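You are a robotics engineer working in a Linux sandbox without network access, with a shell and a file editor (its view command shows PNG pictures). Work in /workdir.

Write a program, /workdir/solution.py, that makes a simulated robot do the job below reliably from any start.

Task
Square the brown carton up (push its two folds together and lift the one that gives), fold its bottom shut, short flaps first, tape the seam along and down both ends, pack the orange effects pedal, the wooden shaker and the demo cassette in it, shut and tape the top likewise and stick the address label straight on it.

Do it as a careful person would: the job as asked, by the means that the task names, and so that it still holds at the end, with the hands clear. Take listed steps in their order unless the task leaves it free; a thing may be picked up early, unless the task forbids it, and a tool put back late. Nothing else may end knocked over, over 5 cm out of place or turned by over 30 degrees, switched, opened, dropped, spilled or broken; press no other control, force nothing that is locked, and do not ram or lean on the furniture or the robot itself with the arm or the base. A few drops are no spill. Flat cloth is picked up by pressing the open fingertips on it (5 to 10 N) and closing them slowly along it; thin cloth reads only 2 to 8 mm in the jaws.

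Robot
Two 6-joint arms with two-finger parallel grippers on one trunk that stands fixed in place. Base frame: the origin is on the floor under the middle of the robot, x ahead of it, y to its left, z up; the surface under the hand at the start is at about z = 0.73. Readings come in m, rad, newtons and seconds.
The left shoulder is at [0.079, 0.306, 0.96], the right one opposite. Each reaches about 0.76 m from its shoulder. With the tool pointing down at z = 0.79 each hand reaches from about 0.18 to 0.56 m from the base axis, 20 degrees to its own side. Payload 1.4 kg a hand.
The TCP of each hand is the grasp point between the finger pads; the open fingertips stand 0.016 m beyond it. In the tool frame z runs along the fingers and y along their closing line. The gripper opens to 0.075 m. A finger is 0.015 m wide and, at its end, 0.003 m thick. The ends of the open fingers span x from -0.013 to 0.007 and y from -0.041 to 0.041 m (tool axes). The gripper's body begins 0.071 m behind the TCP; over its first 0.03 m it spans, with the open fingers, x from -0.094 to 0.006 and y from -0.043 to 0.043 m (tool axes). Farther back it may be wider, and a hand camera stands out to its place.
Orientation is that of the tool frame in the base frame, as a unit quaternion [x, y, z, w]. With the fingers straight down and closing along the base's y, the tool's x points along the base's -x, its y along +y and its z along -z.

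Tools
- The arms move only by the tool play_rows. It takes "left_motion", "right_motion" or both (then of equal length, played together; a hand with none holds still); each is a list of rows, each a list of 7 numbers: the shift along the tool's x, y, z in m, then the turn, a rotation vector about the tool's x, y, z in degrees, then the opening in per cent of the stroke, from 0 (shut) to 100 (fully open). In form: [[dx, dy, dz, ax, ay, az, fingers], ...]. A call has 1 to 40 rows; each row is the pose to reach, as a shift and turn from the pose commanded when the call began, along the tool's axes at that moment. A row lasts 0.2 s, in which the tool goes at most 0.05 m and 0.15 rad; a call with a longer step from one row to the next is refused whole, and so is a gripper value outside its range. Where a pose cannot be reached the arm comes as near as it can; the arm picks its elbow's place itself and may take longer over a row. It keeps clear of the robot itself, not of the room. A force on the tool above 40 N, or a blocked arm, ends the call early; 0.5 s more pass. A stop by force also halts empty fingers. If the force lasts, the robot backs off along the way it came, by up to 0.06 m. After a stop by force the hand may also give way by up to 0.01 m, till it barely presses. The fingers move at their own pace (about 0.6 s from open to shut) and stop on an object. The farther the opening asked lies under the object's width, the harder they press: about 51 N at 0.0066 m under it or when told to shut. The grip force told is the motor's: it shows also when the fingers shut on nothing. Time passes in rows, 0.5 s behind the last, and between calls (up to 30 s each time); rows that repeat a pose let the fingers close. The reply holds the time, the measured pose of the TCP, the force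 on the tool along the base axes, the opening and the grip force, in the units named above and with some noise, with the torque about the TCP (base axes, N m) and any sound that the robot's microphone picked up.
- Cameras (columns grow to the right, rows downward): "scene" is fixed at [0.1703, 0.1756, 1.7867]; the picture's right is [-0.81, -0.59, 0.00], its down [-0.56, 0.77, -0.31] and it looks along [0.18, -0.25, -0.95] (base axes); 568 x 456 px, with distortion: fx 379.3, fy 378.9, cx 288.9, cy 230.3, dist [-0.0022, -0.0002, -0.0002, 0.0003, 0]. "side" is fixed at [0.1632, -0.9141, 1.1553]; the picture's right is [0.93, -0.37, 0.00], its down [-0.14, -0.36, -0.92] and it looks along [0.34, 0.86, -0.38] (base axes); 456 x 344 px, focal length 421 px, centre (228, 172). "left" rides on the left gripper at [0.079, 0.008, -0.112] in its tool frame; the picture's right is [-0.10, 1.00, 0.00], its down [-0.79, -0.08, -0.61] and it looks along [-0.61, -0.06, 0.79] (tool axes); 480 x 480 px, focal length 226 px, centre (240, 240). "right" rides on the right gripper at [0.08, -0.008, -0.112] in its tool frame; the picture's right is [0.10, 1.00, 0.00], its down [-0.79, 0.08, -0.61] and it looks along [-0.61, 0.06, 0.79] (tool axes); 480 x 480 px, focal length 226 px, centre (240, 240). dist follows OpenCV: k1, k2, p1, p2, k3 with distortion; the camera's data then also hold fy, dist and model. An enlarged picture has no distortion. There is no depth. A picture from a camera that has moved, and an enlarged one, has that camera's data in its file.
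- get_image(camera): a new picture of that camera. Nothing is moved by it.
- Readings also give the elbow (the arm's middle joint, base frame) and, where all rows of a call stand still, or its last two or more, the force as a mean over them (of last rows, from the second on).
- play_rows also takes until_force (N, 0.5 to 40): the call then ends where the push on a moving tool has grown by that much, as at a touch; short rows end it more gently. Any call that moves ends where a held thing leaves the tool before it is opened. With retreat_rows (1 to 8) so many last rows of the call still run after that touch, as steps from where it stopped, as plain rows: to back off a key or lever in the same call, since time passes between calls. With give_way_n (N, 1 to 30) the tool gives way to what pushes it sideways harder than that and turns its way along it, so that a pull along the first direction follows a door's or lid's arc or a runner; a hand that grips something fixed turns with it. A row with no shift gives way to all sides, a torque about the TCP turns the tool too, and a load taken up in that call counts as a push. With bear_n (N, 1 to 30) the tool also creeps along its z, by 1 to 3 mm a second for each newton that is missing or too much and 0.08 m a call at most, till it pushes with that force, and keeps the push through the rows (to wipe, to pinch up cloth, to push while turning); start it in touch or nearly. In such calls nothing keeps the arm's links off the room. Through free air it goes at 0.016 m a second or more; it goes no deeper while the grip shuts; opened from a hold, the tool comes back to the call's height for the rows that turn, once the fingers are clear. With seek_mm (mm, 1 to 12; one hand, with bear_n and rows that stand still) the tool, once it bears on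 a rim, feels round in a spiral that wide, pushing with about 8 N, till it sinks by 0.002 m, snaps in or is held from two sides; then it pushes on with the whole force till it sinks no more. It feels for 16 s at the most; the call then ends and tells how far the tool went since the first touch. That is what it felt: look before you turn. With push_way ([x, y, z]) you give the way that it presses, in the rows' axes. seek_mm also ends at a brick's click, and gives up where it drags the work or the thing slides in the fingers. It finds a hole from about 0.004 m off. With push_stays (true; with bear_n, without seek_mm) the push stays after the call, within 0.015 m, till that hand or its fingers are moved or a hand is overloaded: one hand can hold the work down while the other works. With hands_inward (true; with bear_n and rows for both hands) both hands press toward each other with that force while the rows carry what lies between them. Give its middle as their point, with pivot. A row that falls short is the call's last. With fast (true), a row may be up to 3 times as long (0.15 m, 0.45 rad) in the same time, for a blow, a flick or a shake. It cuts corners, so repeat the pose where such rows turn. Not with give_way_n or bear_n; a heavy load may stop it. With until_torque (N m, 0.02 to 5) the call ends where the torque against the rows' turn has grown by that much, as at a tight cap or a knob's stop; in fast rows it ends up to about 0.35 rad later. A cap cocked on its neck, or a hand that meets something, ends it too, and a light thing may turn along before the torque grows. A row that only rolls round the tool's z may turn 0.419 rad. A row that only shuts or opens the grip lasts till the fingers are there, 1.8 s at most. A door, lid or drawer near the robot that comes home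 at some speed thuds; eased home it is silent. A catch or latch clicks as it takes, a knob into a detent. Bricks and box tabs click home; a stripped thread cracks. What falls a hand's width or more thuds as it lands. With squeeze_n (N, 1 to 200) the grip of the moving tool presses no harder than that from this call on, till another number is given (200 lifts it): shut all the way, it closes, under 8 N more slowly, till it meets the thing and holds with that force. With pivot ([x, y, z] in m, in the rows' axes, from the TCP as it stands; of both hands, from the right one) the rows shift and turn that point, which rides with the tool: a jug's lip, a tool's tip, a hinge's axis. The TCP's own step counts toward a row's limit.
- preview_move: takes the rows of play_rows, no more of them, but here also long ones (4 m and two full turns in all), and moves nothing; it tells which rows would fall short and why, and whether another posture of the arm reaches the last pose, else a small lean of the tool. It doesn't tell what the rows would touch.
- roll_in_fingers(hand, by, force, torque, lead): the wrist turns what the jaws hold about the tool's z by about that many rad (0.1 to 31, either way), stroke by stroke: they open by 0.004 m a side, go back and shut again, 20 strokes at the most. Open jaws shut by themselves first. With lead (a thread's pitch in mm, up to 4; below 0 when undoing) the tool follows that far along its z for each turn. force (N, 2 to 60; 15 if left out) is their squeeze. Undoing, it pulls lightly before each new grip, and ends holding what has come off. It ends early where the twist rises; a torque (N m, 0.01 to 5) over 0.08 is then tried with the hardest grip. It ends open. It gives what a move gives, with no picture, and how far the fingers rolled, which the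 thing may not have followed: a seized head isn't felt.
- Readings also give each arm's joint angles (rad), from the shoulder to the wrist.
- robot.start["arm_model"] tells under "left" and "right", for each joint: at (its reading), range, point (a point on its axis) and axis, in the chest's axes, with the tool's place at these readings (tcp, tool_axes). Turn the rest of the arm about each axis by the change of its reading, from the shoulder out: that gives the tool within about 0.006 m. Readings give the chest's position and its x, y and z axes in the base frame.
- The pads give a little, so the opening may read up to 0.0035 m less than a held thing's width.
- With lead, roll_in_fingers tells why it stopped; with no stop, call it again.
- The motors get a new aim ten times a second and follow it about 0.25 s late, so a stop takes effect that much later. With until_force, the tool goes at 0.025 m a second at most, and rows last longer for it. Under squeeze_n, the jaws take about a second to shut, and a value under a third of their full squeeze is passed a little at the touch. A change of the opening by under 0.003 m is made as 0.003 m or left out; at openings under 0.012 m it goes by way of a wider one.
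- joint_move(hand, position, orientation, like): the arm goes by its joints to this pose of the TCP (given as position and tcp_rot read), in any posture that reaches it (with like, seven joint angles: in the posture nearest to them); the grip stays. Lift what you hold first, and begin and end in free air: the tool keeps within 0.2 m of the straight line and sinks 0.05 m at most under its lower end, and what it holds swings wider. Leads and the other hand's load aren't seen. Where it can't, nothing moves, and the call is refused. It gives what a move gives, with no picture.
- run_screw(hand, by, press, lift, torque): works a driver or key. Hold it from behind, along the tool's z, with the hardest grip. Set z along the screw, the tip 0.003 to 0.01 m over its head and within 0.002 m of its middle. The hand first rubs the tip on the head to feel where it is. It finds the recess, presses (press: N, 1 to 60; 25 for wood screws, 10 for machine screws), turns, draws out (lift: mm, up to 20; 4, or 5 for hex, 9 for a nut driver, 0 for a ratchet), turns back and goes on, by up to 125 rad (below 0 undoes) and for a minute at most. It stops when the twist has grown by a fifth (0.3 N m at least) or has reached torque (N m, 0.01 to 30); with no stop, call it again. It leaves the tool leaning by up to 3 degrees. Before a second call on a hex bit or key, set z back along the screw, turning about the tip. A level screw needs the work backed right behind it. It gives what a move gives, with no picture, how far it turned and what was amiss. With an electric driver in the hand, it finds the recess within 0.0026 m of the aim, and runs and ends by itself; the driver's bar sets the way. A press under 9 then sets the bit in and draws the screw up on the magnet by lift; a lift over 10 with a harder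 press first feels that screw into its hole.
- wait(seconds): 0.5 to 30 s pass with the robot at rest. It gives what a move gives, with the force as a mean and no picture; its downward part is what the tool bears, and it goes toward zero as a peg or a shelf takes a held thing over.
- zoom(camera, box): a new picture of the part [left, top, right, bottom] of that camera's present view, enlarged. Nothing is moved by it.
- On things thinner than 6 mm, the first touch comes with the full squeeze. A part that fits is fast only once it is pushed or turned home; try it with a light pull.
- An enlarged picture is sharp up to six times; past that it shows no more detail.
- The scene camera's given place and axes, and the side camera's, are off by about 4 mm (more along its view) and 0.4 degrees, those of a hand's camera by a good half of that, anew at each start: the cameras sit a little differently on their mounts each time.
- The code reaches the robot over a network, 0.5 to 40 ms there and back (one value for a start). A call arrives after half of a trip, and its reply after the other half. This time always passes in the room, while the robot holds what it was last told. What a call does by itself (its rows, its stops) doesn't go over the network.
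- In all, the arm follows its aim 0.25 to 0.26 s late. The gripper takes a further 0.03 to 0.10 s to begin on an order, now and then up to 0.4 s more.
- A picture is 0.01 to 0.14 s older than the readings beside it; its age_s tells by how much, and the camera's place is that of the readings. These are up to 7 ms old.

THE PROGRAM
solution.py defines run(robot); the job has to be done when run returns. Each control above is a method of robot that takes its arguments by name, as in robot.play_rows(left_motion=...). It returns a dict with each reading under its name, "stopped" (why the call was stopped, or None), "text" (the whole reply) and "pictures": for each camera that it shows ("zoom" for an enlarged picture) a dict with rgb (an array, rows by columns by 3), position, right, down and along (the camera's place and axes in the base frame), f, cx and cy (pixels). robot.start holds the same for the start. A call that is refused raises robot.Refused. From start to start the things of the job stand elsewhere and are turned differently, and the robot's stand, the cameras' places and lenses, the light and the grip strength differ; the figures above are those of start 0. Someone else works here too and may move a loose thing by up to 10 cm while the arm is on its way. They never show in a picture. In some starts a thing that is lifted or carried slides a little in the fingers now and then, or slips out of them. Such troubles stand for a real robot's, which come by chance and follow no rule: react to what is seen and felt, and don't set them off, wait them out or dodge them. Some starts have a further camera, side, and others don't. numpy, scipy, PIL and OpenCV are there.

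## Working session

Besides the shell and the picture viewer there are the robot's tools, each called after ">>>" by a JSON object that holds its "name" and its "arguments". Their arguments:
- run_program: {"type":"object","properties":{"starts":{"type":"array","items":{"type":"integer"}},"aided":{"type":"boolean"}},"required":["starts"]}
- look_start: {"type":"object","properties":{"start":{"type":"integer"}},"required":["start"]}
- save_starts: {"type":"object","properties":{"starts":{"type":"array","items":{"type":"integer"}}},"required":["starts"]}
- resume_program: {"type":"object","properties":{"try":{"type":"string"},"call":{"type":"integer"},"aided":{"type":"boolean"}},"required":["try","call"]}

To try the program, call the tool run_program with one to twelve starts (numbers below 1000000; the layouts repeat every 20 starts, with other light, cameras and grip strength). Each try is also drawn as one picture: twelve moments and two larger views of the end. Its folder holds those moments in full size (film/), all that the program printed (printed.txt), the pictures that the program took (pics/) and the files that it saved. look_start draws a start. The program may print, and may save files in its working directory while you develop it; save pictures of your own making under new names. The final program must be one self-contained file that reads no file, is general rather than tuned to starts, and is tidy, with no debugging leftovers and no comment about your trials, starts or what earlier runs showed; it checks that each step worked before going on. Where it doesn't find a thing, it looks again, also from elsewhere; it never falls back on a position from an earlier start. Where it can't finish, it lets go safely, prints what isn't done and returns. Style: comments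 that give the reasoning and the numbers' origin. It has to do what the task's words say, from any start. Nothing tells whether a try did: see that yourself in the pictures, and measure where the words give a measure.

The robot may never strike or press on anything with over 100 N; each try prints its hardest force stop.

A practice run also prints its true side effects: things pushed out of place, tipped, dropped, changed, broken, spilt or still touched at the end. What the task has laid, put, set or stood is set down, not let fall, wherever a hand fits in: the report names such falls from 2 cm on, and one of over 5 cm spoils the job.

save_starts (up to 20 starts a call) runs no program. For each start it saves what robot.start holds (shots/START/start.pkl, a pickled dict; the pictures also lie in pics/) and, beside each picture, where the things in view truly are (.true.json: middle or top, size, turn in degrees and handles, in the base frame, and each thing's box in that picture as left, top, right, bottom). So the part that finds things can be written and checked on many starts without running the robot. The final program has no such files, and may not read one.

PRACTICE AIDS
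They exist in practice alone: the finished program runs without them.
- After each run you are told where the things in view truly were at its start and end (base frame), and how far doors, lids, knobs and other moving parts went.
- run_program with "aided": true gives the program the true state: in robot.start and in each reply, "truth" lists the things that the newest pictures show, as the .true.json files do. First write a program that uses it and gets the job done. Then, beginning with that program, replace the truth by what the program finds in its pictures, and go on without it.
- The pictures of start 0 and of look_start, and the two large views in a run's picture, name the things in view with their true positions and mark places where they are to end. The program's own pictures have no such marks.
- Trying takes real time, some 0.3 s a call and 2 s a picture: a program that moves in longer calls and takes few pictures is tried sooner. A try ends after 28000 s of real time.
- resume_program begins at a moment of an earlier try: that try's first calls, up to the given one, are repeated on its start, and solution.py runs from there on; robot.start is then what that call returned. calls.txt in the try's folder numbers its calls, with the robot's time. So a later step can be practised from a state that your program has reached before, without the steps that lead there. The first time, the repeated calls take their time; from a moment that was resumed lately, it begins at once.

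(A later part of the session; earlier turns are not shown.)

```bash
cd /workdir; cat src/g_things.py src/h_survey.py
```

```text
from f_look import *


def disc(x, y, radius, z0, z1):
    rim = vec(x, y, 0) + radius * heading(np.arange(0, 360, 15))
    return np.vstack([rim + z0 * UP, rim + z1 * UP])


def upright(length, width, height):
    return span((-length / 2, length / 2), (-width / 2, width / 2), (0, height))


def place_of(frame):
    return np.r_[frame.p[:2], bearing(frame.R[:, 0])]


class Thing:
    """A rigid thing, known by its colours and its shape. Its frame has z up and lies on the bench.

    The first colour is its own mark; the others are further ones, or what its edges blur into.
    `hulls` are the convex parts that have these colours, `blocks` all that it fills.
    """

    berth = 0.0  # the further room that it needs from the moving carton

    def __init__(self, name, colours, hulls, blocks):
        self.name, self.colours, self.hulls, self.blocks = name, colours, hulls, blocks
        self.frame = self.home = None  # where it is (None in a hand or in the carton), and where it was first seen

    def shape(self, frame=None):
        return [(frame or self.frame)(hull) for hull in self.hulls]

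    def solid(self, frame=None):
        return [block.within(frame or self.frame, self.name) for block in self.blocks]

    def middle(self):
        return np.vstack(self.shape()).mean(0)

    def evidence(self, picture, ignore):
        """Evidence of the thing's colours, with its print and knobs filled in and the `ignore` hulls left out."""
        evidence = picture.evidence(*self.colours)
        if ignore:
            evidence = evidence * (silhouette(picture.view, ignore) == 0)
        inside = ndimage.binary_fill_holes(evidence > 0) & (picture.evidence("bench") <= 0)
        return np.where(inside, np.abs(evidence), evidence)

    def fit(self, pictures, guess, ignore=(), steps=(0.012, 0.012, 10), rounds=3):
        """The best place near `guess` (x, y, degrees), and how well it matches in the best picture."""
        maps = [self.evidence(picture, ignore) for picture in pictures]

        def score(place):
            shape = self.shape(flat_pose(*place))
            return sum(covered(picture.view, evidence, shape) for picture, evidence in zip(pictures, maps))

        place = best_fit(score, guess, steps, rounds)
        shape = self.shape(flat_pose(*place))
        return place, max(agreement(picture.view, evidence, shape) for picture, evidence in zip(pictures, maps))

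    def candidates(self, picture, allowed, ignore=()):
        """(place, match) wherever the picture may show the thing, the best first; allowed(point) limits the search."""
        view, evidence, found = picture.view, self.evidence(picture, ignore), []
        middle, mark = np.vstack(self.hulls).mean(0), picture.evidence(self.colours[0]) > 0

        def merit(fit):
            shape = self.shape(flat_pose(*fit[0]))
            on_another = any(cv2.pointPolygonTest(cv2.convexHull(np.float32(hull[:, :2])), part.mean(0)[:2].tolist(), False) > 0
                             for hull in ignore for part in shape)
            return fit[1] + 2 * covered(view, evidence, shape) / (silhouette(view, shape).sum() + 1) - 0.5 * on_another

        for pixels in blobs(ndimage.binary_opening(evidence > 0), 12)[:25]:
            point = view.hit(pixels.mean(0), BENCH + middle[2])
            if not allowed(point) or mark[pixels[:, 1], pixels[:, 0]].mean() < 0.08:
                continue
            # A patch may be the whole thing or its first part alone.
            for centre in np.unique([middle, self.hulls[0].mean(0)], axis=0):
                places = [np.r_[(point - turn(UP, angle) @ centre)[:2], angle] for angle in range(0, 360, 20)]
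                shapes = [self.shape(flat_pose(*place)) for place in places]
                if 0.2 < len(pixels) / (silhouette(view, shapes[0]).sum() + 1) < 4:
                    scores = np.array([covered(view, evidence, shape) for shape in shapes])
                    peaks = np.flatnonzero(scores == ndimage.maximum_filter1d(scores, 5, mode="wrap"))
                    found += [self.fit([picture], places[k], ignore, rounds=2) for k in peaks[np.argsort(-scores[peaks])[:2]]]
        return sorted((fit for fit in found if fit[1] > 0.5), key=merit, reverse=True)

    def hints(self, picture, allowed, ignore=()):
        """Points where a coarse picture has specks of the thing's own colour, the largest first."""
        mark = (picture.evidence(self.colours[0]) > 0) & (self.evidence(picture, ignore) != 0)
        points = [picture.view.hit(pixels.mean(0), BENCH + 0.03) for pixels in blobs(ndimage.binary_dilation(mark, iterations=2), 30)]
        return [point for point in points if allowed(point)]


class Flap:
    """A flap of the standing carton: the middle of its hinge, its wall's outward normal, the hinge's direction."""

    def __init__(self, hinge, out):
        self.hinge, self.out, self.along = hinge, out, np.cross(UP, out)

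    def direction(self, angle):
        """From the hinge to the free edge, with the flap folded inward by this angle."""
        return np.multiply.outer(cos(angle), UP) - np.multiply.outer(sin(angle), self.out)

    def normal(self, angle):
        return self.direction(angle - 90)

    def point(self, angle, radius, off=0.0):
        return self.hinge + radius * self.direction(angle) + off * self.normal(angle)


class Carton(Thing):
    """The carton: flat, lying on a long wall with its open end toward the robot, or standing with that end up.

    Its frame has x along the long walls, to the right. It lies under the lower wall's middle, or the standing
    carton's. The sides are 0 and 1 (short; left and right) and 2 and 3 (long; lower or near, and upper or far).
    """

    def __init__(self):
        super().__init__("carton", ("card",), FLAT, [])
        # The angle between the walls; those of the flaps at the end being worked on, and how many of them have been
        # folded; whether the other end is shut.
        self.reshape(stance="flat", shear=88.0, flaps=np.zeros(4), folded=0, sealed=False)

    def depth(self):
        """From the middle of the walls to the end that isn't being worked on."""
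        return RIM + (CARD / 2 if self.sealed else FLAP)

    def panels(self, shear=None, flaps=None):
        """In the carton's frame: the four walls, the four flaps, and those of the other end."""
        shear, flaps = self.shear if shear is None else shear, self.flaps if flaps is None else flaps
        across, tube = heading(shear), Pose(self.depth() * UP)
        if self.stance != "standing":
            tube = Pose((SHORT * across[0], 0, SHORT * across[1] + CARD / 2), turn(vec(1, 0, 0), 90))
        sides = [(s * vec(LONG, 0, 0), s * across, SHORT, LOW_RIM, 0.071) for s in (-1, 1)]
        sides += [(s * SHORT * across, -s * vec(1, 0, 0), LONG, RIM, 0.103) for s in (-1, 1)]
        walls, ends = [], ([], [])
        for (middle, along, half, rim, flap_half), angle in zip(sides, flaps):
            out = np.cross(along, UP)
            walls.append(Block("wall", tube * Pose(middle, np.column_stack([out, along, UP])), (CARD, 2 * half, 2 * rim)))
            for end, way, bend in zip(ends, (UP, -UP), (angle, 90.0 * self.sealed)):
                line = way * cos(bend) - out * sin(bend)
                frame = Pose(middle + rim * way + FLAP / 2 * line, np.column_stack([np.cross(along, line), along, line]))
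                end.append(Block("flap", tube * frame, (CARD, 2 * flap_half, FLAP)))
        return walls + ends[0] + ends[1]

    def reshape(self, **state):
        self.__dict__.update(state)
        self.hulls = FLAT if self.stance == "flat" else [panel.corners() for panel in self.panels()]
        points = np.vstack(self.hulls)
        self.blocks = [span(*np.column_stack([points.min(0), points.max(0)]))]

    def parts(self, which=range(8), **state):
        """Some of the panels, in the base frame."""
        panels = self.panels(**state)
        return [panels[k].within(self.frame) for k in which]

    def top(self):
        """The standing carton's height with its flaps shut."""
        return self.depth() + RIM + CARD / 2

    def body(self):
        return upright(2 * LONG + CARD, 2 * SHORT + CARD, self.top()).within(self.frame, "carton")

    def flap(self, side, frame=None):
        wall = self.panels()[side].within(frame or self.frame)
        return Flap(wall.frame(0, 0, wall.half[2]), wall.frame.R[:, 0])

    def track(self, picture, ignore):
        """Fit place and shear to a picture, near where they were; returns how well that matches."""
        if self.stance == "flat":
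            place, match = self.fit([picture], place_of(self.frame), ignore)
        else:
            evidence = self.evidence(picture, ignore)

            def shape(x, flaps=None):
                return [flat_pose(*x[:3])(panel.corners()) for panel in self.panels(x[3], flaps)]

            x = best_fit(lambda x: covered(picture.view, evidence, shape(x)), np.r_[place_of(self.frame), self.shear],
                         (0.02, 0.02, 8, 8 * (not self.sealed)), 4)
            place, match = x[:3], agreement(picture.view, evidence, shape(x))
            flaps = self.flaps
            if match < 0.93 and self.stance == "standing" and 0 < flaps.sum() < 360:
                # A flap may not stand as its fold should have left it.
                bent = np.flatnonzero(flaps)

                def angles(values):
                    return np.bincount(bent, np.clip(values, 1, 90), 4)

                flaps = angles(best_fit(lambda values: covered(picture.view, evidence, shape(x, angles(values))), flaps[bent], 25 + 0 * bent))
                match = agreement(picture.view, evidence, shape(x, flaps))
            if match > 0.8:
                self.reshape(shear=x[3], flaps=flaps)
        if match > 0.8:
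            self.frame = flat_pose(*place)
        return match

    def guesses(self, picture, stances, allowed, ignore):
        """(match, a carton) for each of these stances on each large patch of card in a picture."""
        view, evidence = picture.view, self.evidence(picture, ignore)
        patches = [pixels for pixels in blobs(ndimage.binary_opening(evidence > 0, iterations=2), 2000)
                   if allowed(view.hit(pixels.mean(0), BENCH + 0.08))]
        for pixels, stance in itertools.product(patches[:2], stances):
            other = copy.copy(self)
            other.reshape(stance=stance, shear=self.shear if self.sealed else 85.0)
            corners = np.vstack(other.hulls)
            # An open tube shows only thin walls, which fit nothing but their very place; its outline leads there.
            outline = cv2.fillConvexPoly(np.full_like(evidence, -1), cv2.convexHull(pixels.astype(np.int32)), 1)

            def score(place):
                return covered(view, outline, [flat_pose(*place)(corners)])

            point = view.hit(cv2.convexHull(pixels.astype(np.int32))[:, 0].mean(0), BENCH + corners[:, 2].mean())
            places = [np.r_[(point - turn(UP, angle) @ corners.mean(0))[:2], angle] for angle in range(-165, 0, 15)]
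            other.frame = flat_pose(*best_fit(score, max(places, key=score), (0.03, 0.03, 10), 2))
            yield other.track(picture, ignore), other


def the_things():
    """The things of the job, with their sizes as measured on pictures. The long side of each is its x."""
    pedal = Thing("effects pedal", ("orange", "tape", "yellow"), [upright(0.092, 0.039, 0.031).corners()], [upright(0.092, 0.04, 0.039)])
    bar = np.array([(x, 0.0185 * cos(a), 0.018 + 0.0185 * sin(a)) for x in (-0.05, 0.05) for a in range(0, 360, 15)])
    bar[:, 1:] = np.clip((bar[:, 1:] - (0, 0.018)) * 1.13, -0.018, 0.018) + (0, 0.018)  # a square with round corners
    shaker = Thing("shaker", ("wood", "card"), [bar], [upright(0.1, 0.036, 0.036)])
    box = upright(0.109, 0.017, 0.07)
    cassette = Thing("cassette", ("blue", "yellow"), [box.corners()], [box])
    cassette.berth = 0.03  # it stands on edge and falls at a touch, and a sliding carton strays by that much
    # The tape gun lies on its side, its handle toward -x and its roller at the far end.
    handle = span((-0.153, -0.023), (-0.029, -0.005), (0.013, 0.045))
    gun = Thing("tape gun", ("red", "tape", "orange"), [disc(0.036, 0.009, 0.054, 0.005, 0.053), handle.corners()],
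                [handle, span((-0.018, 0.09), (-0.045, 0.063), (0, 0.058)), span((0.09, 0.155), (-0.065, -0.005), (0, 0.058))])
    # The label lies on its feeder, 75 mm high, and stands out 23 mm over the front (toward -x).
    sheet = span((-0.057, 0.057), (-0.038, 0.038), (0.0745, 0.0755))
    label = Thing("label", ("white",), [sheet.corners()], [span((-0.034, 0.086), (-0.06, 0.06), (0, 0.075)), sheet])
    return {thing.name: thing for thing in (Carton(), pedal, cassette, gun, label, shaker)}


class Ground:
    """The bench seen from above on a 5 mm grid: its extent, and what else stands on it."""

    STEP = 0.005

    def __init__(self, picture, known):
        xs, ys = np.meshgrid(np.arange(0, 1, self.STEP), np.arange(-0.9, 0.7, self.STEP), indexing="ij")
        self.points = np.stack([xs, ys, 0 * xs + BENCH], -1)
        pixels = picture.view.pixel(self.points).astype(np.float32)

        def from_above(mask):
            return cv2.remap(mask.astype(np.uint8), pixels[..., 0], pixels[..., 1], cv2.INTER_NEAREST) > 0

        green = ndimage.binary_opening(from_above(picture.evidence("bench") > 0), iterations=2)
        seen = ndimage.binary_erosion(from_above(~picture.hidden), iterations=4)
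        # The bench is a rectangle. Its corners may be out of sight, so it is laid along the edge that shows best.
        hull = cv2.convexHull(np.vstack(blobs(green, 400)).astype(np.int32))[:, 0]
        border = ndimage.binary_dilation(green, iterations=2) & seen
        shown = [np.sum(border & (cv2.line(np.zeros(green.shape), a.tolist(), b.tolist(), 1) > 0)) for a, b in zip(hull, np.roll(hull, -1, 0))]
        corners = self.at(hull)
        axes = turn(UP, bearing((np.roll(corners, -1, 0) - corners)[np.argmax(shown)]))[:2, :2]
        (x0, y0), (x1, y1) = (corners @ axes).min(0), (corners @ axes).max(0)
        self.rim = vec((x0, y0), (x1, y0), (x1, y1), (x0, y1)) @ axes.T
        mine = cv2.dilate(silhouette(picture.view, known), np.ones((7, 7), np.uint8)) if known else np.zeros_like(picture.hidden)
        unknown = ~green & seen & from_above(mine == 0) & (self.depth(self.points) > 0.01)
        white = ndimage.binary_closing(from_above(picture.evidence("white") > 0) & unknown, iterations=3)
        self.blocks = [self.sign(self.at(patch)) for patch in blobs(ndimage.binary_opening(white, iterations=2), 500)]
        unknown &= ~ndimage.binary_fill_holes(white) & (self.depth(self.points) > 0.05)  # the robot's head may overlap the edge
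        for patch in blobs(ndimage.binary_opening(unknown), 20):
            (x, y), size, angle = cv2.minAreaRect(self.at(patch))
            if len(patch) < 6000 and not any(block.distance(vec(x, y, BENCH)) < 0.1 for block in self.blocks if block.name == "sign"):
                # The parts of other jobs are low: none of those within reach is over 6 cm.
                self.blocks.append(upright(size[0] + self.STEP, size[1] + self.STEP, 0.06).within(flat_pose(x, y, angle), "part"))

    def at(self, patch):
        return self.points[patch[:, 1], patch[:, 0], :2].astype(np.float32)

    @staticmethod
    def sign(points):
        """An instruction sheet that stands on its longest edge facing the robot: 0.3 m high, leaning back 30 degrees."""
        rim = cv2.approxPolyDP(cv2.convexHull(points), 0.012, True)[:, 0].astype(float)
        sides = np.roll(rim, -1, 0) - rim
        k = int(np.argmax(-sides[:, 1]))
        frame = flat_pose(*(rim[k] + sides[k] / 2), bearing(sides[k]) + 90)
        width = np.linalg.norm(sides[k]) / 2 + 0.01
        return span((0, 0.15), (-width, width), (-0.05, 0.31)).within(frame * Pose(R=turn(vec(0, 1, 0), 30)), "sign")

    def depth(self, points):
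        """How far points lie inside the bench's rim."""
        sides = unit(np.roll(self.rim, -1, 0) - self.rim)
        inward = np.stack([-sides[:, 1], sides[:, 0]], -1)
        return (points[..., :2] @ inward.T - dot(self.rim, inward)).min(-1)
from g_things import *

BENCH_TOP = span((0.0, 1.2), (-1.0, 1.0), (BENCH - 0.3, BENCH), "bench")
# Before the things are known, the arms keep above all that may lie on the bench.
UNKNOWN = span((0.0, 1.2), (-1.0, 1.0), (BENCH - 0.3, BENCH + 0.09), "low things")
# The part of the bench on which the job's things may lie.
WORK_AREA = np.array([(x, y, BENCH) for x in np.linspace(0.25, 0.65, 6) for y in np.linspace(-0.55, 0.25, 11)])


def around(point, radius):
    return point + radius * heading(np.arange(0, 360, 45))


class Surveyor(Looker):
    """A robot that finds the job's things and keeps track of them."""

    def __init__(self, robot):
        super().__init__(robot)
        self.things = the_things()
        self.carton = self.things["carton"]
        self.ground = Ground(self.develop("scene", self.lens["scene"]), [])

    def on_bench(self, *but):
        return [thing for thing in self.things.values() if thing.frame is not None and thing not in but]

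    def obstacles(self, *but):
        """All that the arms must keep off, but for the things named."""
        return [BENCH_TOP] + self.ground.blocks + [block for thing in self.on_bench(*but) for block in thing.solid()]

    def face(self, hand, point, normal):
        """Show a point to the hand's camera, as nearly from along `normal` as there is room for."""
        poses, ease = self.showing(hand, point, self.obstacles())
        way = np.linalg.norm(self.arm[hand].solve(poses)[0] - self.joints(hand), axis=1)
        score = np.minimum(4 * ease, 2) + 2 * unit((poses * CAMERA[hand]).p - point) @ normal - 0.1 * way
        self.move({hand: [0.0]})
        self.travel(hand, poses[int(score.argmax())], self.obstacles())
        self.wait()

    def possible(self, point):
        """Whether one of the job's things can be at this point: on the bench, within reach, not in a sign."""
        signs = [block for block in self.ground.blocks if block.name == "sign"]
        reach = min(np.linalg.norm(point - arm.base) for arm in self.arm.values())
        return self.ground.depth(point) > -0.02 and reach < 0.78 and point[1] < 0.35 and clearance(sized(point, 0)[None], signs) > 0

    def search(self, thing, obstacles):
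        """Find a thing with the scene camera: where it was, where its colour shows, and then all over the bench."""
        others = [hull for other in self.on_bench(thing) for hull in other.shape()]
        radius = 0.07 + np.ptp(np.vstack(thing.hulls), axis=0).max() / 2

        def spots():
            if thing.frame is not None:
                self.clear_view(np.vstack(thing.shape()), obstacles)
                yield thing.middle()
            self.clear_view(WORK_AREA, obstacles)
            yield from thing.hints(self.look(), self.possible, others)[:10]
            yield from (vec(x, y, BENCH) for x in (0.22, 0.37, 0.52, 0.67) for y in np.arange(-0.55, 0.3, 0.16))

        for spot in spots():
            found = thing.candidates(self.look("scene", around(spot, radius)), self.possible, others)
            if found:
                close = self.look("scene", np.vstack(thing.shape(flat_pose(*found[0][0]))))
                place, match = thing.fit([close], found[0][0], others, (0.005, 0.005, 4))
                if match > 0.65:
                    thing.frame = flat_pose(*place)
                    # With a whole part of it outside the picture, a thing might be turned any way.
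                    view = self.expected("scene")
                    pixels = view.pixel(np.array([hull.mean(0) for hull in thing.shape()]))
                    return thing is self.carton or ((pixels > 0) & (pixels < view.size)).all()
        return False

    def search_by_hand(self, thing, obstacles):
        """Look for a thing with the hands' cameras, which see behind what hides it from the scene camera."""
        others = [hull for other in self.on_bench(thing) for hull in other.shape()]
        spots = [] if thing.frame is None else [thing.middle()]
        for spot in spots + [vec(0.4, y, BENCH) for y in (-0.15, 0.1, -0.4)]:
            hand = HANDS[int(spot[1] < -0.05)]
            for pose in self.viewpoints(hand, spot, obstacles + [UNKNOWN], 3):
                self.travel(hand, pose, obstacles + [UNKNOWN])
                self.wait()
                picture = self.look(hand)
                found = thing.candidates(picture, self.possible, others)
                if found and found[0][1] > 0.6:
                    thing.frame = flat_pose(*thing.fit([picture], found[0][0], others, (0.005, 0.005, 4))[0])
                    return True
            self.park(hand, obstacles + [UNKNOWN])
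        return False

    def find(self, thing, obstacles=None):
        obstacles = self.obstacles() if obstacles is None else obstacles
        if not (self.search(thing, obstacles) or self.search_by_hand(thing, obstacles)):
            raise Failed(f"the {thing.name} is not to be seen")
        # Carton and label look the same when turned half round; the one lies with x to the right, the other with x ahead.
        if thing is self.carton and thing.frame.R[1, 0] > 0 or thing.name == "label" and thing.frame.R[0, 0] < 0:
            thing.frame = thing.frame.turned(UP, 180, thing.middle())

    def track(self, *stances):
        """Look where the carton has got to. If it isn't as expected, it may also be in one of these other stances."""
        carton = self.carton
        others = [hull for other in self.on_bench(carton) for hull in other.shape()]

        def close_look():
            self.clear_view(np.vstack([np.vstack(carton.shape())[::3], carton.middle()]), self.obstacles())
            points = np.vstack([around(corner, 0.04) for corner in carton.solid()[0].corners()])
            return carton.track(self.look("scene", points), others)

        if close_look() > 0.93:
            return
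        self.clear_view(WORK_AREA, self.obstacles())
        wide = self.look("scene", around(carton.middle(), 0.38))
        guesses = [(carton.track(wide, others), carton), *carton.guesses(wide, (carton.stance,) + stances, self.possible, others)]
        carton.__dict__.update(max(guesses, key=lambda guess: guess[0])[1].__dict__)
        if close_look() < 0.82:
            raise Failed("the carton does not lie or stand as it should")

    def survey(self):
        """Calibrate arms and cameras on the flat carton, then find everything."""
        flat = self.carton
        for h in HANDS:
            self.park(h, [UNKNOWN] + self.ground.blocks, WORK_AREA)
        self.move({h: [0.0] for h in HANDS})
        self.ground = Ground(self.look(), [])
        rough = [UNKNOWN] + self.ground.blocks
        for _ in range(3):
            self.find(flat, rough)
            before, shots = flat.frame, []
            for h in HANDS:
                for pose in self.viewpoints(h, flat.middle(), rough, 6):
                    self.travel(h, pose, rough)
                    self.wait()
                    shots.append((h, self.joints(h), *border_map(self.look(h))))
                self.park(h, rough, WORK_AREA)
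            self.find(flat, rough)
            if before.gap(flat.frame)[0] > 0.004:
                continue  # someone has moved it in between
            shots.append(("scene", None, *border_map(self.look("scene", np.vstack(flat.shape())))))
            told = {h: self.read[h].chain(self.arm[h].solve(self.cmd[h])[0])[0] for h in HANDS}
            place, share = self.calibrate(place_of(flat.frame), shots)
            self.cmd = {h: self.correction(h, self.read[h].solve(told[h])[0]) * told[h] for h in HANDS}
            if share > 0.5:
                break
        else:
            raise Failed("the cameras could not be calibrated")
        flat.frame = flat_pose(*place)
        for thing in list(self.things.values())[1:]:
            self.find(thing, rough)
            thing.home = thing.frame
        self.clear_view(WORK_AREA, rough)
        self.ground = Ground(self.look(), [np.vstack([block.corners() for block in thing.solid()]) for thing in self.on_bench()])
```

```bash
cd /workdir; cat src/d_sight.py src/e_sizes.py src/q_job.py; cat t/p17.py; cat t/r7.py
```

```text
from c_space import *

# Colours as (log R/G, log B/G) less those of the green bench top, which takes out each camera's cast.
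TINTS = {"bench": (0, 0), "grey": (0.2, 0.12), "card": (0.41, -0.18), "wood": (0.54, -0.33), "tape": (0.66, -0.76),
         "orange": (0.87, -1.25), "red": (1.25, -0.03), "blue": (-0.5, 0.28), "yellow": (0.33, -0.58)}
COLD = ("bench", "grey", "blue")


def log_colour(rgb):
    logs = np.log(cv2.GaussianBlur(rgb.astype(np.float32), (0, 0), 0.8) + 4)
    return logs[..., [0, 2]] - logs[..., 1:2], logs[..., 1]


def bench_tint(rgb):
    """The bench's colour in a picture of bench and card: where both of them are frequent."""
    tint = log_colour(rgb)[0].reshape(-1, 2)
    bins = np.arange(-0.5, 0.11, 0.01)
    counts = [ndimage.gaussian_filter(np.histogram2d(*(tint - TINTS[name]).T, bins=[bins, bins])[0], 2)
              for name in ("bench", "card")]
    return bins[list(np.unravel_index((counts[0] * counts[1]).argmax(), counts[0].shape))] + 0.005


def silhouette(view, hulls, scale=1):
    """The picture's mask of a union of convex bodies."""
    mask = np.zeros((scale * view.size[::-1]).astype(int), np.uint8)
    pixels = np.clip(((view.pixel(np.concatenate(hulls)) + 0.5) * scale - 0.5) * 16, -1e5, 1e5).round().astype(np.int32)
    first = 0
    for hull in hulls:
        cv2.fillConvexPoly(mask, cv2.convexHull(pixels[first:first + len(hull)]), 1, shift=4)
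        first += len(hull)
    return mask


def robot_hulls(arm, q, opening):
    """An arm as convex bodies with 4 mm to spare: two fingers, the gripper's parts, the links."""
    own = hand_balls(opening)
    balls, finger = arm_balls(arm, q, own), np.arange(48)
    parts = [finger[own[finger, 1] < 0], finger[own[finger, 1] > 0], np.r_[48:60], np.r_[60:63], np.r_[63:68],
             np.r_[68:75], np.r_[68, 75, 76], np.r_[62, 74, 77, 78]]
    rays = unit(np.vstack([CUBE, np.eye(3), -np.eye(3)]))
    return [(balls[part, None, :3] + (1.1 * balls[part, None, 3:] + 0.004) * rays).reshape(-1, 3) for part in parts]


class Picture:
    """A view with its colours sorted out. `hidden` marks what the robot itself covers."""

    def __init__(self, view, bench, hidden):
        self.view, self.hidden = view, hidden > 0
        tint, self.light = log_colour(view.rgb)
        self.far = {name: np.linalg.norm(tint - np.float32(bench + colour), axis=-1) for name, colour in TINTS.items()}
        bench = self.light[self.far["bench"] < 0.1]
        self.light -= np.median(bench if len(bench) else self.light)
        # Under a grey level of 12 the colour is noise; from 30 on it is sound.
        # What is grey and darker than the bench may be a part of the robot, and so tells nothing.
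        murky = (self.far["grey"] < 0.17) & (self.light < -0.3)
        self.trust = np.clip((view.rgb[..., 1] - 12.0) / 18, 0, 1) * ~self.hidden * ~murky

    def evidence(self, *names):
        """From 1 where a pixel has one of these colours to -1 where it has another; 0 where it can't be told."""
        if names[-1] == "white":
            # Paper is 0.45 to 0.8 lighter than the bench in log terms; other grey things here are darker than it.
            white = np.minimum(self.evidence("grey"), np.clip((self.light - 0.1) * 5, -1, 1)) * ~self.hidden
            return np.where(white > 0, white, self.evidence(*names[:-1])) if names[:-1] else white
        own = np.min([self.far[name] for name in names], 0)
        other = np.min([far for name, far in self.far.items() if name not in names], 0)
        evidence = np.clip(2 * (other - own) / (other + own), -1, 1) * self.trust
        if names[0] not in COLD:
            # Shade and sheen turn one warm colour into another, so those speak only weakly against each other.
            evidence[(evidence < 0) & (other < np.min([self.far[name] for name in COLD], 0))] *= 0.15
        return evidence.astype(np.float32)


def covered(view, evidence, hulls):
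    return float(np.vdot(evidence, silhouette(view, hulls).astype(np.float32)))


def best_fit(score, start, steps, rounds=3):
    """The parameters near `start` with the highest score; `steps` are their likely errors."""
    x, steps = np.array(start, float), np.array(steps, float)
    for size in 0.35 ** np.arange(rounds):
        simplex = np.vstack([0 * x, np.eye(len(x))]) - 1 / (len(x) + 1)
        simplex[0] = 0
        found = optimize.minimize(lambda d: -score(x + d * steps * size), 0 * x, method="Nelder-Mead",
                                  options=dict(initial_simplex=simplex, xatol=0.06, fatol=1e9, maxfev=60 * len(x)))
        x = x + found.x * steps * size
    return x


def agreement(view, evidence, hulls):
    """How well a shape matches, from 0 to 1: it has the colour inside its outline and lacks it just outside.

    A shape with less than half of its outline in sight matches the less for it.
    """
    inside = silhouette(view, hulls)
    width = int(np.clip(np.sqrt(inside.sum()) / 15, 1, 8))
    near, far = (cv2.dilate(inside, np.ones((2 * k + 1,) * 2, np.uint8)) for k in (1, 1 + width))
    inner, outer = evidence[inside > 0], evidence[far > near]
    whole = cv2.convexHull(view.pixel(np.concatenate(hulls)).astype(np.float32))
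    share = np.count_nonzero(outer) / (cv2.arcLength(whole, True) * width + 1)
    within, without = (np.maximum(part, 0).sum() / (np.abs(part).sum() + 1) for part in (inner, outer))
    return float(within - without) * min(1.0, share / 0.5)


def blobs(mask, least):
    """The pixels (column, row) of each patch of at least so many, the largest first."""
    count, labels, stats, _ = cv2.connectedComponentsWithStats(mask.astype(np.uint8))
    order = sorted(range(1, count), key=lambda i: -stats[i, cv2.CC_STAT_AREA])
    return [np.argwhere(labels == i)[:, ::-1] for i in order if stats[i, cv2.CC_STAT_AREA] >= least]
from d_sight import *

# The carton, measured on pictures of it: half the distance between its walls' mid-planes, the card's thickness.
LONG, SHORT, CARD = 0.1067, 0.0767, 0.0033
# Half the height of the walls: to the hinges of the long flaps, and to those of the short ones. The flaps' length.
RIM, LOW_RIM, FLAP = 0.051, 0.047, 0.0755

# The flat carton in the frame of its lowest wall (x from fold to fold, y toward its top flaps): four walls with flaps.
FLAT = [span(xs, (-half, half), zs).corners()
        for (x0, x1), rim, inset, zs in (((-0.105, 0.105), RIM, 0.002, (0, 0.0033)),
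                                         ((0.105, 0.255), LOW_RIM, 0.004, (0.001, 0.0065)),
                                         ((-0.105, 0.045), LOW_RIM, 0.004, (0.0045, 0.009)),
                                         ((0.045, 0.255), RIM, 0.002, (0.009, 0.0123)))
        for xs, half in (((x0, x1), rim), ((x0 + inset, x1 - inset), rim + FLAP))]
from p_label import *


class Worker(Labeller):
    """The whole job."""

    def steps(self):
        """Each step goes on from whatever it finds, so it can be tried again."""
        return [("find the things", self.survey),
                ("square the carton up", lambda: (self.reserve((FIRST_TOP, SECOND_TOP)), self.square())),
                ("stand it up", lambda: self.stand((FIRST_TOP, SECOND_TOP))),
                ("fold its bottom shut", self.shut),
                ("tape the bottom", self.seal),
                ("turn it over", self.turn_over),
                *[(f"pack the {name}", lambda name=name: self.pack(self.things[name])) for name in STOWAGE],
                ("fold its top shut", self.shut),
                ("tape the top", self.seal),
                ("stick the label on", self.label),
                ("put the tape gun back", self.tidy)]

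    def shut(self):
        if self.carton.sealed and not self.carton.folded:
            self.bring_to_work((SECOND_TOP,))
        self.close()
        self.bring_to_work((self.carton.top(),))

    def tidy(self):
        """Lay the tape gun where it was found, or as near to that as the carton lets it."""
        gun = self.things["tape gun"]
        self.find(gun)
        far, angle = gun.frame.gap(gun.home)
        if far > 0.025 or angle > 15 * DEG:
            shifts = flat_pose(*grid((-0.02, 0, 0.02), (-0.02, 0, 0.02), (-15, 0, 15)))
            frames = gun.home * Pose(shifts.p - BENCH * UP, shifts.R)
            frames = frames[self.has_room(gun, frames)]
            self.shift(gun, frames, -10 * np.linalg.norm(frames.p - gun.home.p, axis=1) - np.abs(bearing((gun.home.inv() * frames).R[..., 0])) / 50)
        for hand in HANDS:
            self.park(hand, self.obstacles(), np.vstack(self.carton.shape()))

    def withdraw(self):
        """Set down what the hands hold, and take them clear."""
        for hand in HANDS:
            if hand not in self.held:
                now = self.pose(hand)
                self.move({hand: [now] + [self.width(hand) + 0.01] * 3 + [now * Pose(-0.04 * UP)]}, speed=0.06, squeeze_n=200)
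                self.load[hand] = np.zeros((0, 4))
                self.park(hand, self.obstacles(), WORK_AREA)
        for hand, (thing, _) in list(self.held.items()):
            if self.width(hand) < 0.01:
                self.lost(hand)
            else:
                self.put(hand, self.last_seen)

    def attempt(self, step):
        """Try a step up to four times; returns what went wrong the last time, or None."""
        carton, failure, self.least_ease = self.carton, None, 0.0
        for _ in range(4):
            try:
                if failure:
                    self.withdraw()
                    if carton.frame is not None:
                        self.track("flat", "lying", "standing")
                if isinstance(failure, Cramped):
                    self.least_ease -= 0.1
                    if carton.stance == "standing" and carton.flaps.min() < 90:
                        self.drag(*self.work_places((carton.top(),)))
                step()
                return None
            except Exception as trouble:  # whatever it is, the hands must not be left in the work
                log("TROUBLE", traceback.format_exc()[-700:])  #D
                failure = trouble
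        return failure


def run(robot):
    worker = Worker(robot)
    steps = worker.steps()
    for k, (_, step) in enumerate(steps):
        failure = worker.attempt(step)
        if failure:
            worker.attempt(worker.withdraw)
            print(f"Stopped, because {failure}. Not done: " + "; ".join(name for name, _ in steps[k:]) + ".")
            return
    print("The carton is packed, taped and labelled.")
from dry import *
import glob
f=sorted(glob.glob('/workdir/runs/098_start9/trk*.pkl'))[-2]; print(f)
view,tint,hidden,ignore,c,truth=pickle.load(open(f,'rb'))
pic=Picture(view,tint,hidden)
import time; t=time.time()
from PIL import Image
ims=[]
for m,o in c.guesses(pic,('standing','lying'),lambda p:True,ignore):
    print(o.stance,round(m,2),P(o.frame),o.shear,time.time()-t)
    im=view.rgb.copy(); im[hidden>0]//=2
    for h in o.shape(): cv2.polylines(im,[cv2.convexHull((view.pixel(h)*16).round().astype(np.int32))],True,(255,0,255),1,cv2.LINE_AA,4)
    ims.append(im)
Image.fromarray(np.hstack(ims)).save('/workdir/v/a.png')
from r6 import *
import q_job
from q_job import *
q_job.traceback=traceback
class Dev(Worker):
    def __init__(s,r): super().__init__(r); B[0]=s
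TAGS='survey square stand close1 seal1 turn pedal shaker cassette close2 seal2 label tidy'.split()
def stage(k):
    def f(b):
        bad=b.attempt(b.steps()[k][1])
        if k==0: errors(b)
        if k==8: inside(b,'all')
        if bad: raise bad
    return f
STEPS=[(t,stage(k)) for k,t in enumerate(TAGS)]
def run(robot): stages(robot,Dev,STEPS)
```

```bash
cd /workdir; cat src/j_handle.py
```

```text
from h_survey import *

LOOSE = ("effects pedal", "shaker", "cassette", "tape gun")
GUN_WEIGHT, GUN_MIDDLE = 4.3, vec(0.025, 0, 0.029)  # N, as the arm feels it; where that acts in the gun's frame

# The things go across the carton, where the short flaps don't sweep: the low ones on the bottom flaps and the cassette
# upright between them. For each: its place along the carton, the floor's height there, the grasp's depth.
STOWAGE = {"effects pedal": (0.046, 0.0073, 0.016), "shaker": (-0.028, 0.0073, 0.019), "cassette": (0.011, 0.0033, 0.0243)}
# The deepest the fingertips get: the camera's bracket is then 6 mm over the near flap, the gripper 9 mm from the far one.
STOW_TIP, STOW_LEAN = vec(0, -0.04, 0.049), 5.0


def comfort(ease):
    """The worth of an ease: it falls steeply under a quarter (5 degrees to a joint's stop, or 8 mm of room)."""
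    return np.minimum(4 * ease, 0.8 + 0.8 * ease)


def gun_grasp(camera=1, lean=15.0):
    """On the handle near the roll, deep enough for the pads to bear the gun's moment; camera 1 is toward the roller."""
    along = xyz(sin(lean), 0, -cos(lean))
    return Pose(vec(-0.055, -0.017, 0.029) + 0.006 * along, aim(along, xyz(camera, 0, 0)))


def pinches(thing, along, bite, lean, side, across):
    """Grasps from above across a thing's width: the tool in its frame once held and when coming to it, and the liking.

    A lean along the thing leaves the pads flat on it. With a lean across it, which reaches farther, the one pad meets
    the upper edge and the other fingertip the face below; shutting then tips the thing.
    """
    width, height = 2 * thing.blocks[0].half[1], thing.hulls[0][:, 2].max()
    slant, way = np.abs(across), np.sign(across)
    lowest = height - 0.004 - 0.012 * sin(slant)  # under the top, for the lower fingertip when still open
    bite = np.minimum(bite, lowest * cos(slant) - width * sin(slant))
    held = tipped(xyz(along, 0, height - bite), aim(xyz(side * sin(lean), 0, -cos(lean)), xyz(side, 0, 0)))
    edge, gap = xyz(0, way * width / 2, height), (width + bite * sin(slant)) / cos(slant)
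    coming = Pose(edge, turn(vec(1, 0, 0), across)) * Pose(xyz(0, -way * (gap - width) / 2, 0) - edge) * held
    keep = (bite > 0.008) & (gap < 0.05)
    return held[keep], coming[keep], -slant[keep] / 40


def grasps(thing):
    """The ways to take a thing in order to lay it elsewhere, in the form that `pinches` gives."""
    if thing.name == "tape gun":
        camera, lean = grid((-1, 1), (30, 15, 0, -15, -30))
        tools = gun_grasp(camera, lean)
        return tools, tools, -np.abs(lean - 15) / 100
    held, coming, liking = pinches(thing, 0.0, 0.025, *grid((0, -15, 15, -30, 30, -45, 45), (-1, 1), np.arange(-40, 41, 10)))
    # The jaws may also come askew: shutting turns a light thing into line.
    k, askew = grid(np.arange(len(liking)), (0, -30, 30))
    return held[k], Pose(R=turn(UP, askew)) * coming[k], liking[k] - np.abs(askew) / 40


def uses(thing):
    """The grasps in which the right hand can work with the gun or pack a thing."""
    if thing.name == "tape gun":
        # Only with its camera toward the roller can the wrist follow the gun round the carton.
        tools = Pose.stack([gun_grasp()])
        return tools, tools, vec(0)
    _, floor, bite = STOWAGE[thing.name]
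    length, height = 2 * thing.blocks[0].half[0], thing.hulls[0][:, 2].max()
    # The hand can't reach the carton's floor. So a low thing is held by one end, at a slant that lets the other touch it.
    lean = STOW_LEAN - np.arcsin(np.clip((STOW_TIP[2] + bite - height - floor) / (length - 0.019), 0, 1)) / DEG
    side, across = grid((-1, 1), np.arange(-30, 31, 10) if thing.name == "cassette" else [0])
    return pinches(thing, side * (length / 2 - 0.019), bite, lean, side, across)


class Handler(Surveyor):
    """Touching, taking and putting down."""

    def __init__(self, robot):
        super().__init__(robot)
        self.held = {}  # hand: (thing, the tool in the thing's frame)
        self.zone, self.site = [], []  # the room that the work on the carton will need, and the carton standing there
        self.checked = None  # a thing that has just been seen to lie where it did
        self.least_ease = 0.0  # that a plan must have; the models of arms and things are a few millimetres too large

    def travel(self, hand, goal, obstacles, speed=0.24):
        """Rows count from the robot's last command. Where a stop has left that unsure, the hand's place tells it."""
        command = self.bearing_load(hand, self.pose(hand)) if hand in self.held else self.pose(hand)
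        far, angle = command.gap(self.cmd[hand])
        if far > 0.012 or angle > 0.09:
            log("resync", hand, round(far, 3), round(angle, 2))  #D
            self.cmd[hand] = command
        super().travel(hand, goal, obstacles, speed)

    def reach(self, hand, goal, opening):
        """Take an empty hand to a pose. Its jaws open only there, where the room for that is known."""
        if opening < self.grip[hand]:
            self.move({hand: [opening]}, squeeze_n=200)
        self.travel(hand, goal, self.obstacles())
        if opening > self.grip[hand]:
            self.move({hand: [opening]}, squeeze_n=200)

    def arm_at(self, hand, poses, opening=None):
        """The balls that an arm fills at one or more poses."""
        return arm_balls(self.arm[hand], self.arm[hand].solve(poses)[0], self.carried(hand, opening)).reshape(-1, 4)

    def make_way(self, hand, poses):
        """Park the other hand if it is near the room that this one needs at these poses."""
        other, room = HANDS[hand == "left"], Cloud("work", self.arm_at(hand, poses, 0.075))
        if clearance(self.arm_at(other, self.pose(other)), [room]) < 0.06:
            self.park(other, self.obstacles() + [room])

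    def pressing(self, hand, pose, force, most=LAG):
        """The command for fingertips that are at `pose` and exert `force`, or as much of it as keeps the lag allowed."""
        arm, tip = self.arm[hand], pose(0, 0, TIP)
        lag = np.linalg.norm(arm.pushing(pose, (force, tip)).p - pose.p, axis=-1, keepdims=True)
        return arm.pushing(pose, (force * most / np.maximum(lag, most), tip))

    def tip(self, hand):
        return self.pose(hand)(0, 0, TIP)

    def settle(self, hand, pose, command=None):
        """Go to a pose in free air, and take out the 2 to 4 mm that the joints' friction leaves."""
        self.glide({hand: command or pose}, speed=0.08, hold=1)
        for _ in range(2):
            miss = pose.p - self.pose(hand).p
            if np.linalg.norm(miss) < 0.0015:
                break
            self.glide({hand: self.cmd[hand].moved(np.clip(miss, -0.008, 0.008))}, hold=1)

    def land(self, hand, pose):
        """Set the fingertips down on what should lie at `pose`; returns how much higher it does."""
        for depth in (0.012, 0.02, 0.028):  # the arm gives about 2 mm to a newton
            self.move({hand: pose.moved(-depth * UP)}, speed=0.06)
            if self.force(hand)[2] > 3:
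                break
        return (self.tip(hand) - pose(0, 0, TIP))[2]

    def fixed(self):
        return self.obstacles(self.carton, *(self.things[name] for name in LOOSE))[1:]

    def rate(self, stations, far):
        """The ease of each of several plans; a station is (hand, its pose in each plan, opening, what it works on)."""
        return np.min([np.minimum(self.ease(hand, poses, far, [BENCH_TOP] + near, opening), 1.0)
                       for hand, poses, opening, near in stations], 0)

    def styles_for(self, stations, count, liking):
        """For each of `count` plans, the style that suits one hand best; stations(plans, styles) gives its poses."""
        plan, style = grid(np.arange(count), np.arange(len(liking)))
        own = stations(plan, style)
        ease = self.rate(own, self.fixed())
        roomy = self.rate(own, self.obstacles(self.carton)[1:]) > np.minimum(0.3, ease - 0.01)
        return (comfort(ease) + liking[style] + 0.8 * roomy).reshape(count, -1).argmax(1)

    def judge(self, stations, swept=None, which=slice(None)):
        """The worth of each of several plans: its ease, less 0.8 for each loose thing that would have to give way.

        `swept` holds sets of balls that the carton or the gun goes through: one for each plan, or `which` tells the plans' sets.
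        """
        def scores(far, berth=0.0):
            ease = self.rate(stations, far)
            return ease if swept is None else np.minimum(ease, (clearance(swept, far)[which] - berth) / 0.03)

        alone = scores(self.fixed() + self.trunk)
        each = np.array([alone] + [scores(thing.solid(), thing.berth) for thing in self.on_bench() if thing.name in LOOSE])
        blocking = each < np.minimum(0.3, alone)
        ease = np.where(blocking, 1, each).min(0)
        return comfort(ease) - 0.8 * blocking.sum(0), ease

    def room_for(self, stations, k, swept=None, which=slice(None)):
        """All that plan k goes through, as obstacles."""
        room = [Cloud("arms", np.vstack([self.arm_at(hand, poses[k], opening) for hand, poses, opening, _ in stations]))]
        return room if swept is None else room + [Cloud("swept", swept[np.arange(len(swept))[which][k]])]

    @staticmethod
    def gap_to(keep_off, thing, balls):
        """The gap between a thing, given as balls, and the room that some work needs."""
        return np.min([clearance(balls, [room]) - thing.berth * (room.name == "swept") for room in keep_off], 0)

    def arrange(self, stations, liking, *swept):
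        """Choose one of the plans for some work on the carton, and put aside the loose things that are in its way."""
        worth, ease = self.judge(stations, *swept)
        k = int((worth + liking).argmax())
        log("arrange", k, round(ease[k], 2), round(worth[k], 2), [round(float(self.rate([(h, p[k], w, n)], self.fixed())), 2) for h, p, w, n in stations])  #D
        if ease[k] < self.least_ease:
            raise Cramped("there is no room for the hands")
        keep_off = self.room_for(stations, k, *swept) + self.zone
        for thing in (self.things[name] for name in reversed(LOOSE)):  # the gun first: it needs the most room
            if thing.frame is not None and self.gap_to(keep_off, thing, np.vstack([block.balls(0.004) for block in thing.solid()])) < 0.005:
                self.put_aside(thing, keep_off)
        return k

    def can_take(self, hand, thing, poses, obstacles=None):
        """The ease of coming to a thing at these poses, or of leaving it."""
        stations = [(hand, pose, self.opening_for(thing), []) for pose in (poses, poses * Pose(-0.06 * UP))]
        return self.rate(stations, (obstacles or self.obstacles(thing))[1:])

    def ways_to_take(self, hand, thing, choices=None, *but):
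        """(score, tool in the thing's frame, tool in the base frame) of the grasps that this hand has room for."""
        tools, coming, liking = choices or grasps(thing)
        poses = thing.frame * coming
        ease = self.can_take(hand, thing, poses, self.obstacles(thing, *but))
        scores = np.minimum(3 * ease, 0.8 + ease) + liking
        return [(scores[k], tools[k], poses[k]) for k in np.argsort(-scores) if ease[k] > 0.08]

    @staticmethod
    def opening_for(thing):
        return 0.054 if thing.name == "tape gun" else 0.068

    def confirm(self, hand, thing):
        """See with a hand's camera whether a thing still lies where it did; if not, it is looked for anew.

        That camera may be off by a centimetre, or see too little: once the scene camera has overruled it, it isn't asked.
        """
        if self.checked is thing:
            self.checked = None
            return True
        before, others = thing.frame, [hull for other in self.on_bench(thing) for hull in other.shape()]
        place, match = thing.fit([self.look(hand)], place_of(before), others, (0.008, 0.008, 5))
        far, angle = before.gap(flat_pose(*place))
        log("confirm", thing.name, round(match, 2), np.round((place - place_of(before)) * (1000, 1000, 1), 1))  #D
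        if match > 0.5 and far < 0.012 and angle < 6 * DEG:
            return True
        if thing is self.carton:
            self.track()
        else:
            self.find(thing)
        self.checked = thing if before.gap(thing.frame)[0] < 0.004 else None
        return False

    def take(self, hand, thing, tool, pose):
        """Grasp a thing at `pose` and lift it a little. False if it has been moved or wasn't caught."""
        above = pose * Pose(-0.06 * UP)
        self.make_way(hand, Pose.stack([pose, above]))
        self.reach(hand, above, self.opening_for(thing))
        self.settle(hand, above)
        if not self.confirm(hand, thing):
            return False
        self.move({hand: self.cmd[hand] * Pose(0.06 * UP)}, speed=0.08, hold=1)
        self.move({hand: [0.0]}, hold=4, squeeze_n=200)
        self.held[hand] = (thing, tool)
        self.load[hand] = placed(np.vstack([block.balls(min(block.half.min(), 0.016)) for block in thing.blocks]), tool.inv())
        self.last_seen, thing.frame = thing.frame, None
        self.move({hand: self.bearing_load(hand, pose.moved(0.03 * UP))}, speed=0.06, hold=1)
        self.check_hold(hand)
        log(now(self), "taken", thing.name, hand, self.width(hand), np.round(thing.blocks and self.last_seen.inv().R @ pose.R[:, 2], 2))  #D
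        return True

    def bearing_load(self, hand, pose, *loads):
        """The command for a hand that holds something; only the gun is heavy enough to bend the arm."""
        thing, tool = self.held[hand]
        weight = GUN_WEIGHT if thing.name == "tape gun" else 0.5
        return self.arm[hand].pushing(pose, (weight * UP, (pose * tool.inv())(GUN_MIDDLE)), *loads)

    def check_hold(self, hand):
        if self.width(hand) < 0.01:
            raise Slipped(f"the {self.held[hand][0].name} is not in the hand")

    def let_go(self, hand, frame):
        thing, _ = self.held.pop(hand)
        thing.frame, self.load[hand] = frame, np.zeros((0, 4))

    def put(self, hand, frame):
        """Set what a hand holds down on the bench."""
        thing, tool = self.held[hand]
        pose = frame * tool
        self.make_way(hand, pose)
        self.travel(hand, self.bearing_load(hand, pose.moved(0.035 * UP)), self.obstacles(), speed=0.15)
        self.check_hold(hand)
        self.settle(hand, pose.moved(0.012 * UP), self.bearing_load(hand, pose.moved(0.012 * UP)))
        self.move({hand: pose.moved(-0.004 * UP)}, speed=0.04, hold=1)
        self.move({hand: [self.opening_for(thing)]}, hold=3)
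        self.let_go(hand, frame)
        self.glide({hand: pose * Pose(-0.06 * UP)}, speed=0.1)

    def free_places(self, thing, keep_off):
        """Frames, on a 2 cm grid, where a thing lies well on the bench and has room around it."""
        frames = flat_pose(*grid(np.arange(0.2, 0.7, 0.02), np.arange(-0.66, 0.32, 0.02), np.arange(-90, 91, 15)))
        middle = frames(thing.blocks[-1 if len(thing.blocks) == 1 else 1].frame.p)
        frames = frames[(self.ground.depth(middle) > 0.06) & (self.ground.depth(frames(np.vstack(thing.hulls))).min(-1) > 0)]
        return frames[self.has_room(thing, frames, keep_off)]

    def has_room(self, thing, frames, keep_off=()):
        shell = np.vstack([balls for block in thing.blocks for balls in (block.balls(0.025), sized(block.corners(), 0.0))])
        balls = placed(shell, frames)
        free = clearance(balls, self.obstacles(thing)[1:] + self.trunk) > 0.008
        if keep_off:
            free[free] = self.gap_to(keep_off, thing, balls[free]) > 0.014
        return free

    def shift(self, thing, frames, liking, hands=HANDS):
        """Move a thing to one of these frames, as one hand can do best; again if it slips or is moved."""
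        for _ in range(4):
            plans = []
            for hand in hands:
                for score, tool, pose in self.ways_to_take(hand, thing)[:8]:
                    reach = np.flatnonzero(self.arm[hand].solve(frames * tool)[1] > 0.1)
                    reach = reach[np.argsort(-liking[reach])[:150]]
                    if len(reach):
                        total = np.minimum(3 * self.can_take(hand, thing, frames[reach] * tool), 1.2) + liking[reach]
                        plans.append((score + total.max(), hand, tool, pose, frames[reach[total.argmax()]]))
            if not plans:
                raise Failed(f"the {thing.name} can't be moved")
            score, hand, tool, pose, frame = max(plans, key=lambda plan: plan[0])
            log("shift", thing.name, hand, round(score, 2), place_of(thing.frame), place_of(frame))  #D
            try:
                if not self.take(hand, thing, tool, pose):
                    continue
                self.put(hand, frame)
            except Slipped:
                self.lost(hand)
                continue
            self.park(hand, self.obstacles(), np.vstack(thing.shape()))
            return self.find(thing)
        raise Failed(f"the {thing.name} could not be moved")

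    def fetch(self, thing, choices):
        """Take a thing in the right hand by one of these grasps; where it lies ill for that, it is first laid elsewhere."""
        for _ in range(5):
            ways = self.ways_to_take("right", thing, choices)
            if not ways:
                frames = self.free_places(thing, self.zone if thing.name == "tape gun" else [])
                ease = self.handiness(thing, frames, choices)
                self.shift(thing, frames[ease > 0.3], (ease + self.nearness(thing, frames))[ease > 0.3])
                continue
            try:
                if self.take("right", thing, *ways[0][1:]):
                    return
            except Slipped:
                self.lost("right")
        raise Failed(f"the {thing.name} could not be taken")

    def handiness(self, thing, frames, choices):
        """For each frame: the ease with which the right hand could take a thing there by an upright one of these grasps."""
        tools, _, liking = choices
        best = np.full(len(frames.p), -1.0)
        for k in np.flatnonzero(liking == 0):
            reach = np.flatnonzero(self.arm["right"].solve(frames * tools[k])[1] > 0.1)
            if len(reach):
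                best[reach] = np.maximum(best[reach], self.can_take("right", thing, frames[reach] * tools[k], self.obstacles(thing) + self.site))
        return best

    def lost(self, hand):
        """After a slip: free the hand and find the thing again."""
        thing, tool = self.held[hand]
        below = place_of(self.pose(hand) * tool.inv())
        self.let_go(hand, flat_pose(*below))
        self.glide({hand: [0.075, self.pose(hand).moved(0.04 * UP)]}, speed=0.1)
        self.find(thing)

    def put_aside(self, thing, keep_off):
        """Lay a thing out of the way: nearby, and best where it can be taken for its use."""
        frames = self.free_places(thing, keep_off)
        self.shift(thing, frames, self.nearness(thing, frames) + np.clip(3 * self.handiness(thing, frames, uses(thing)), 0, 1.5))

    @staticmethod
    def nearness(thing, frames):
        return -3 * np.linalg.norm(frames.p - thing.frame.p, axis=1)
```

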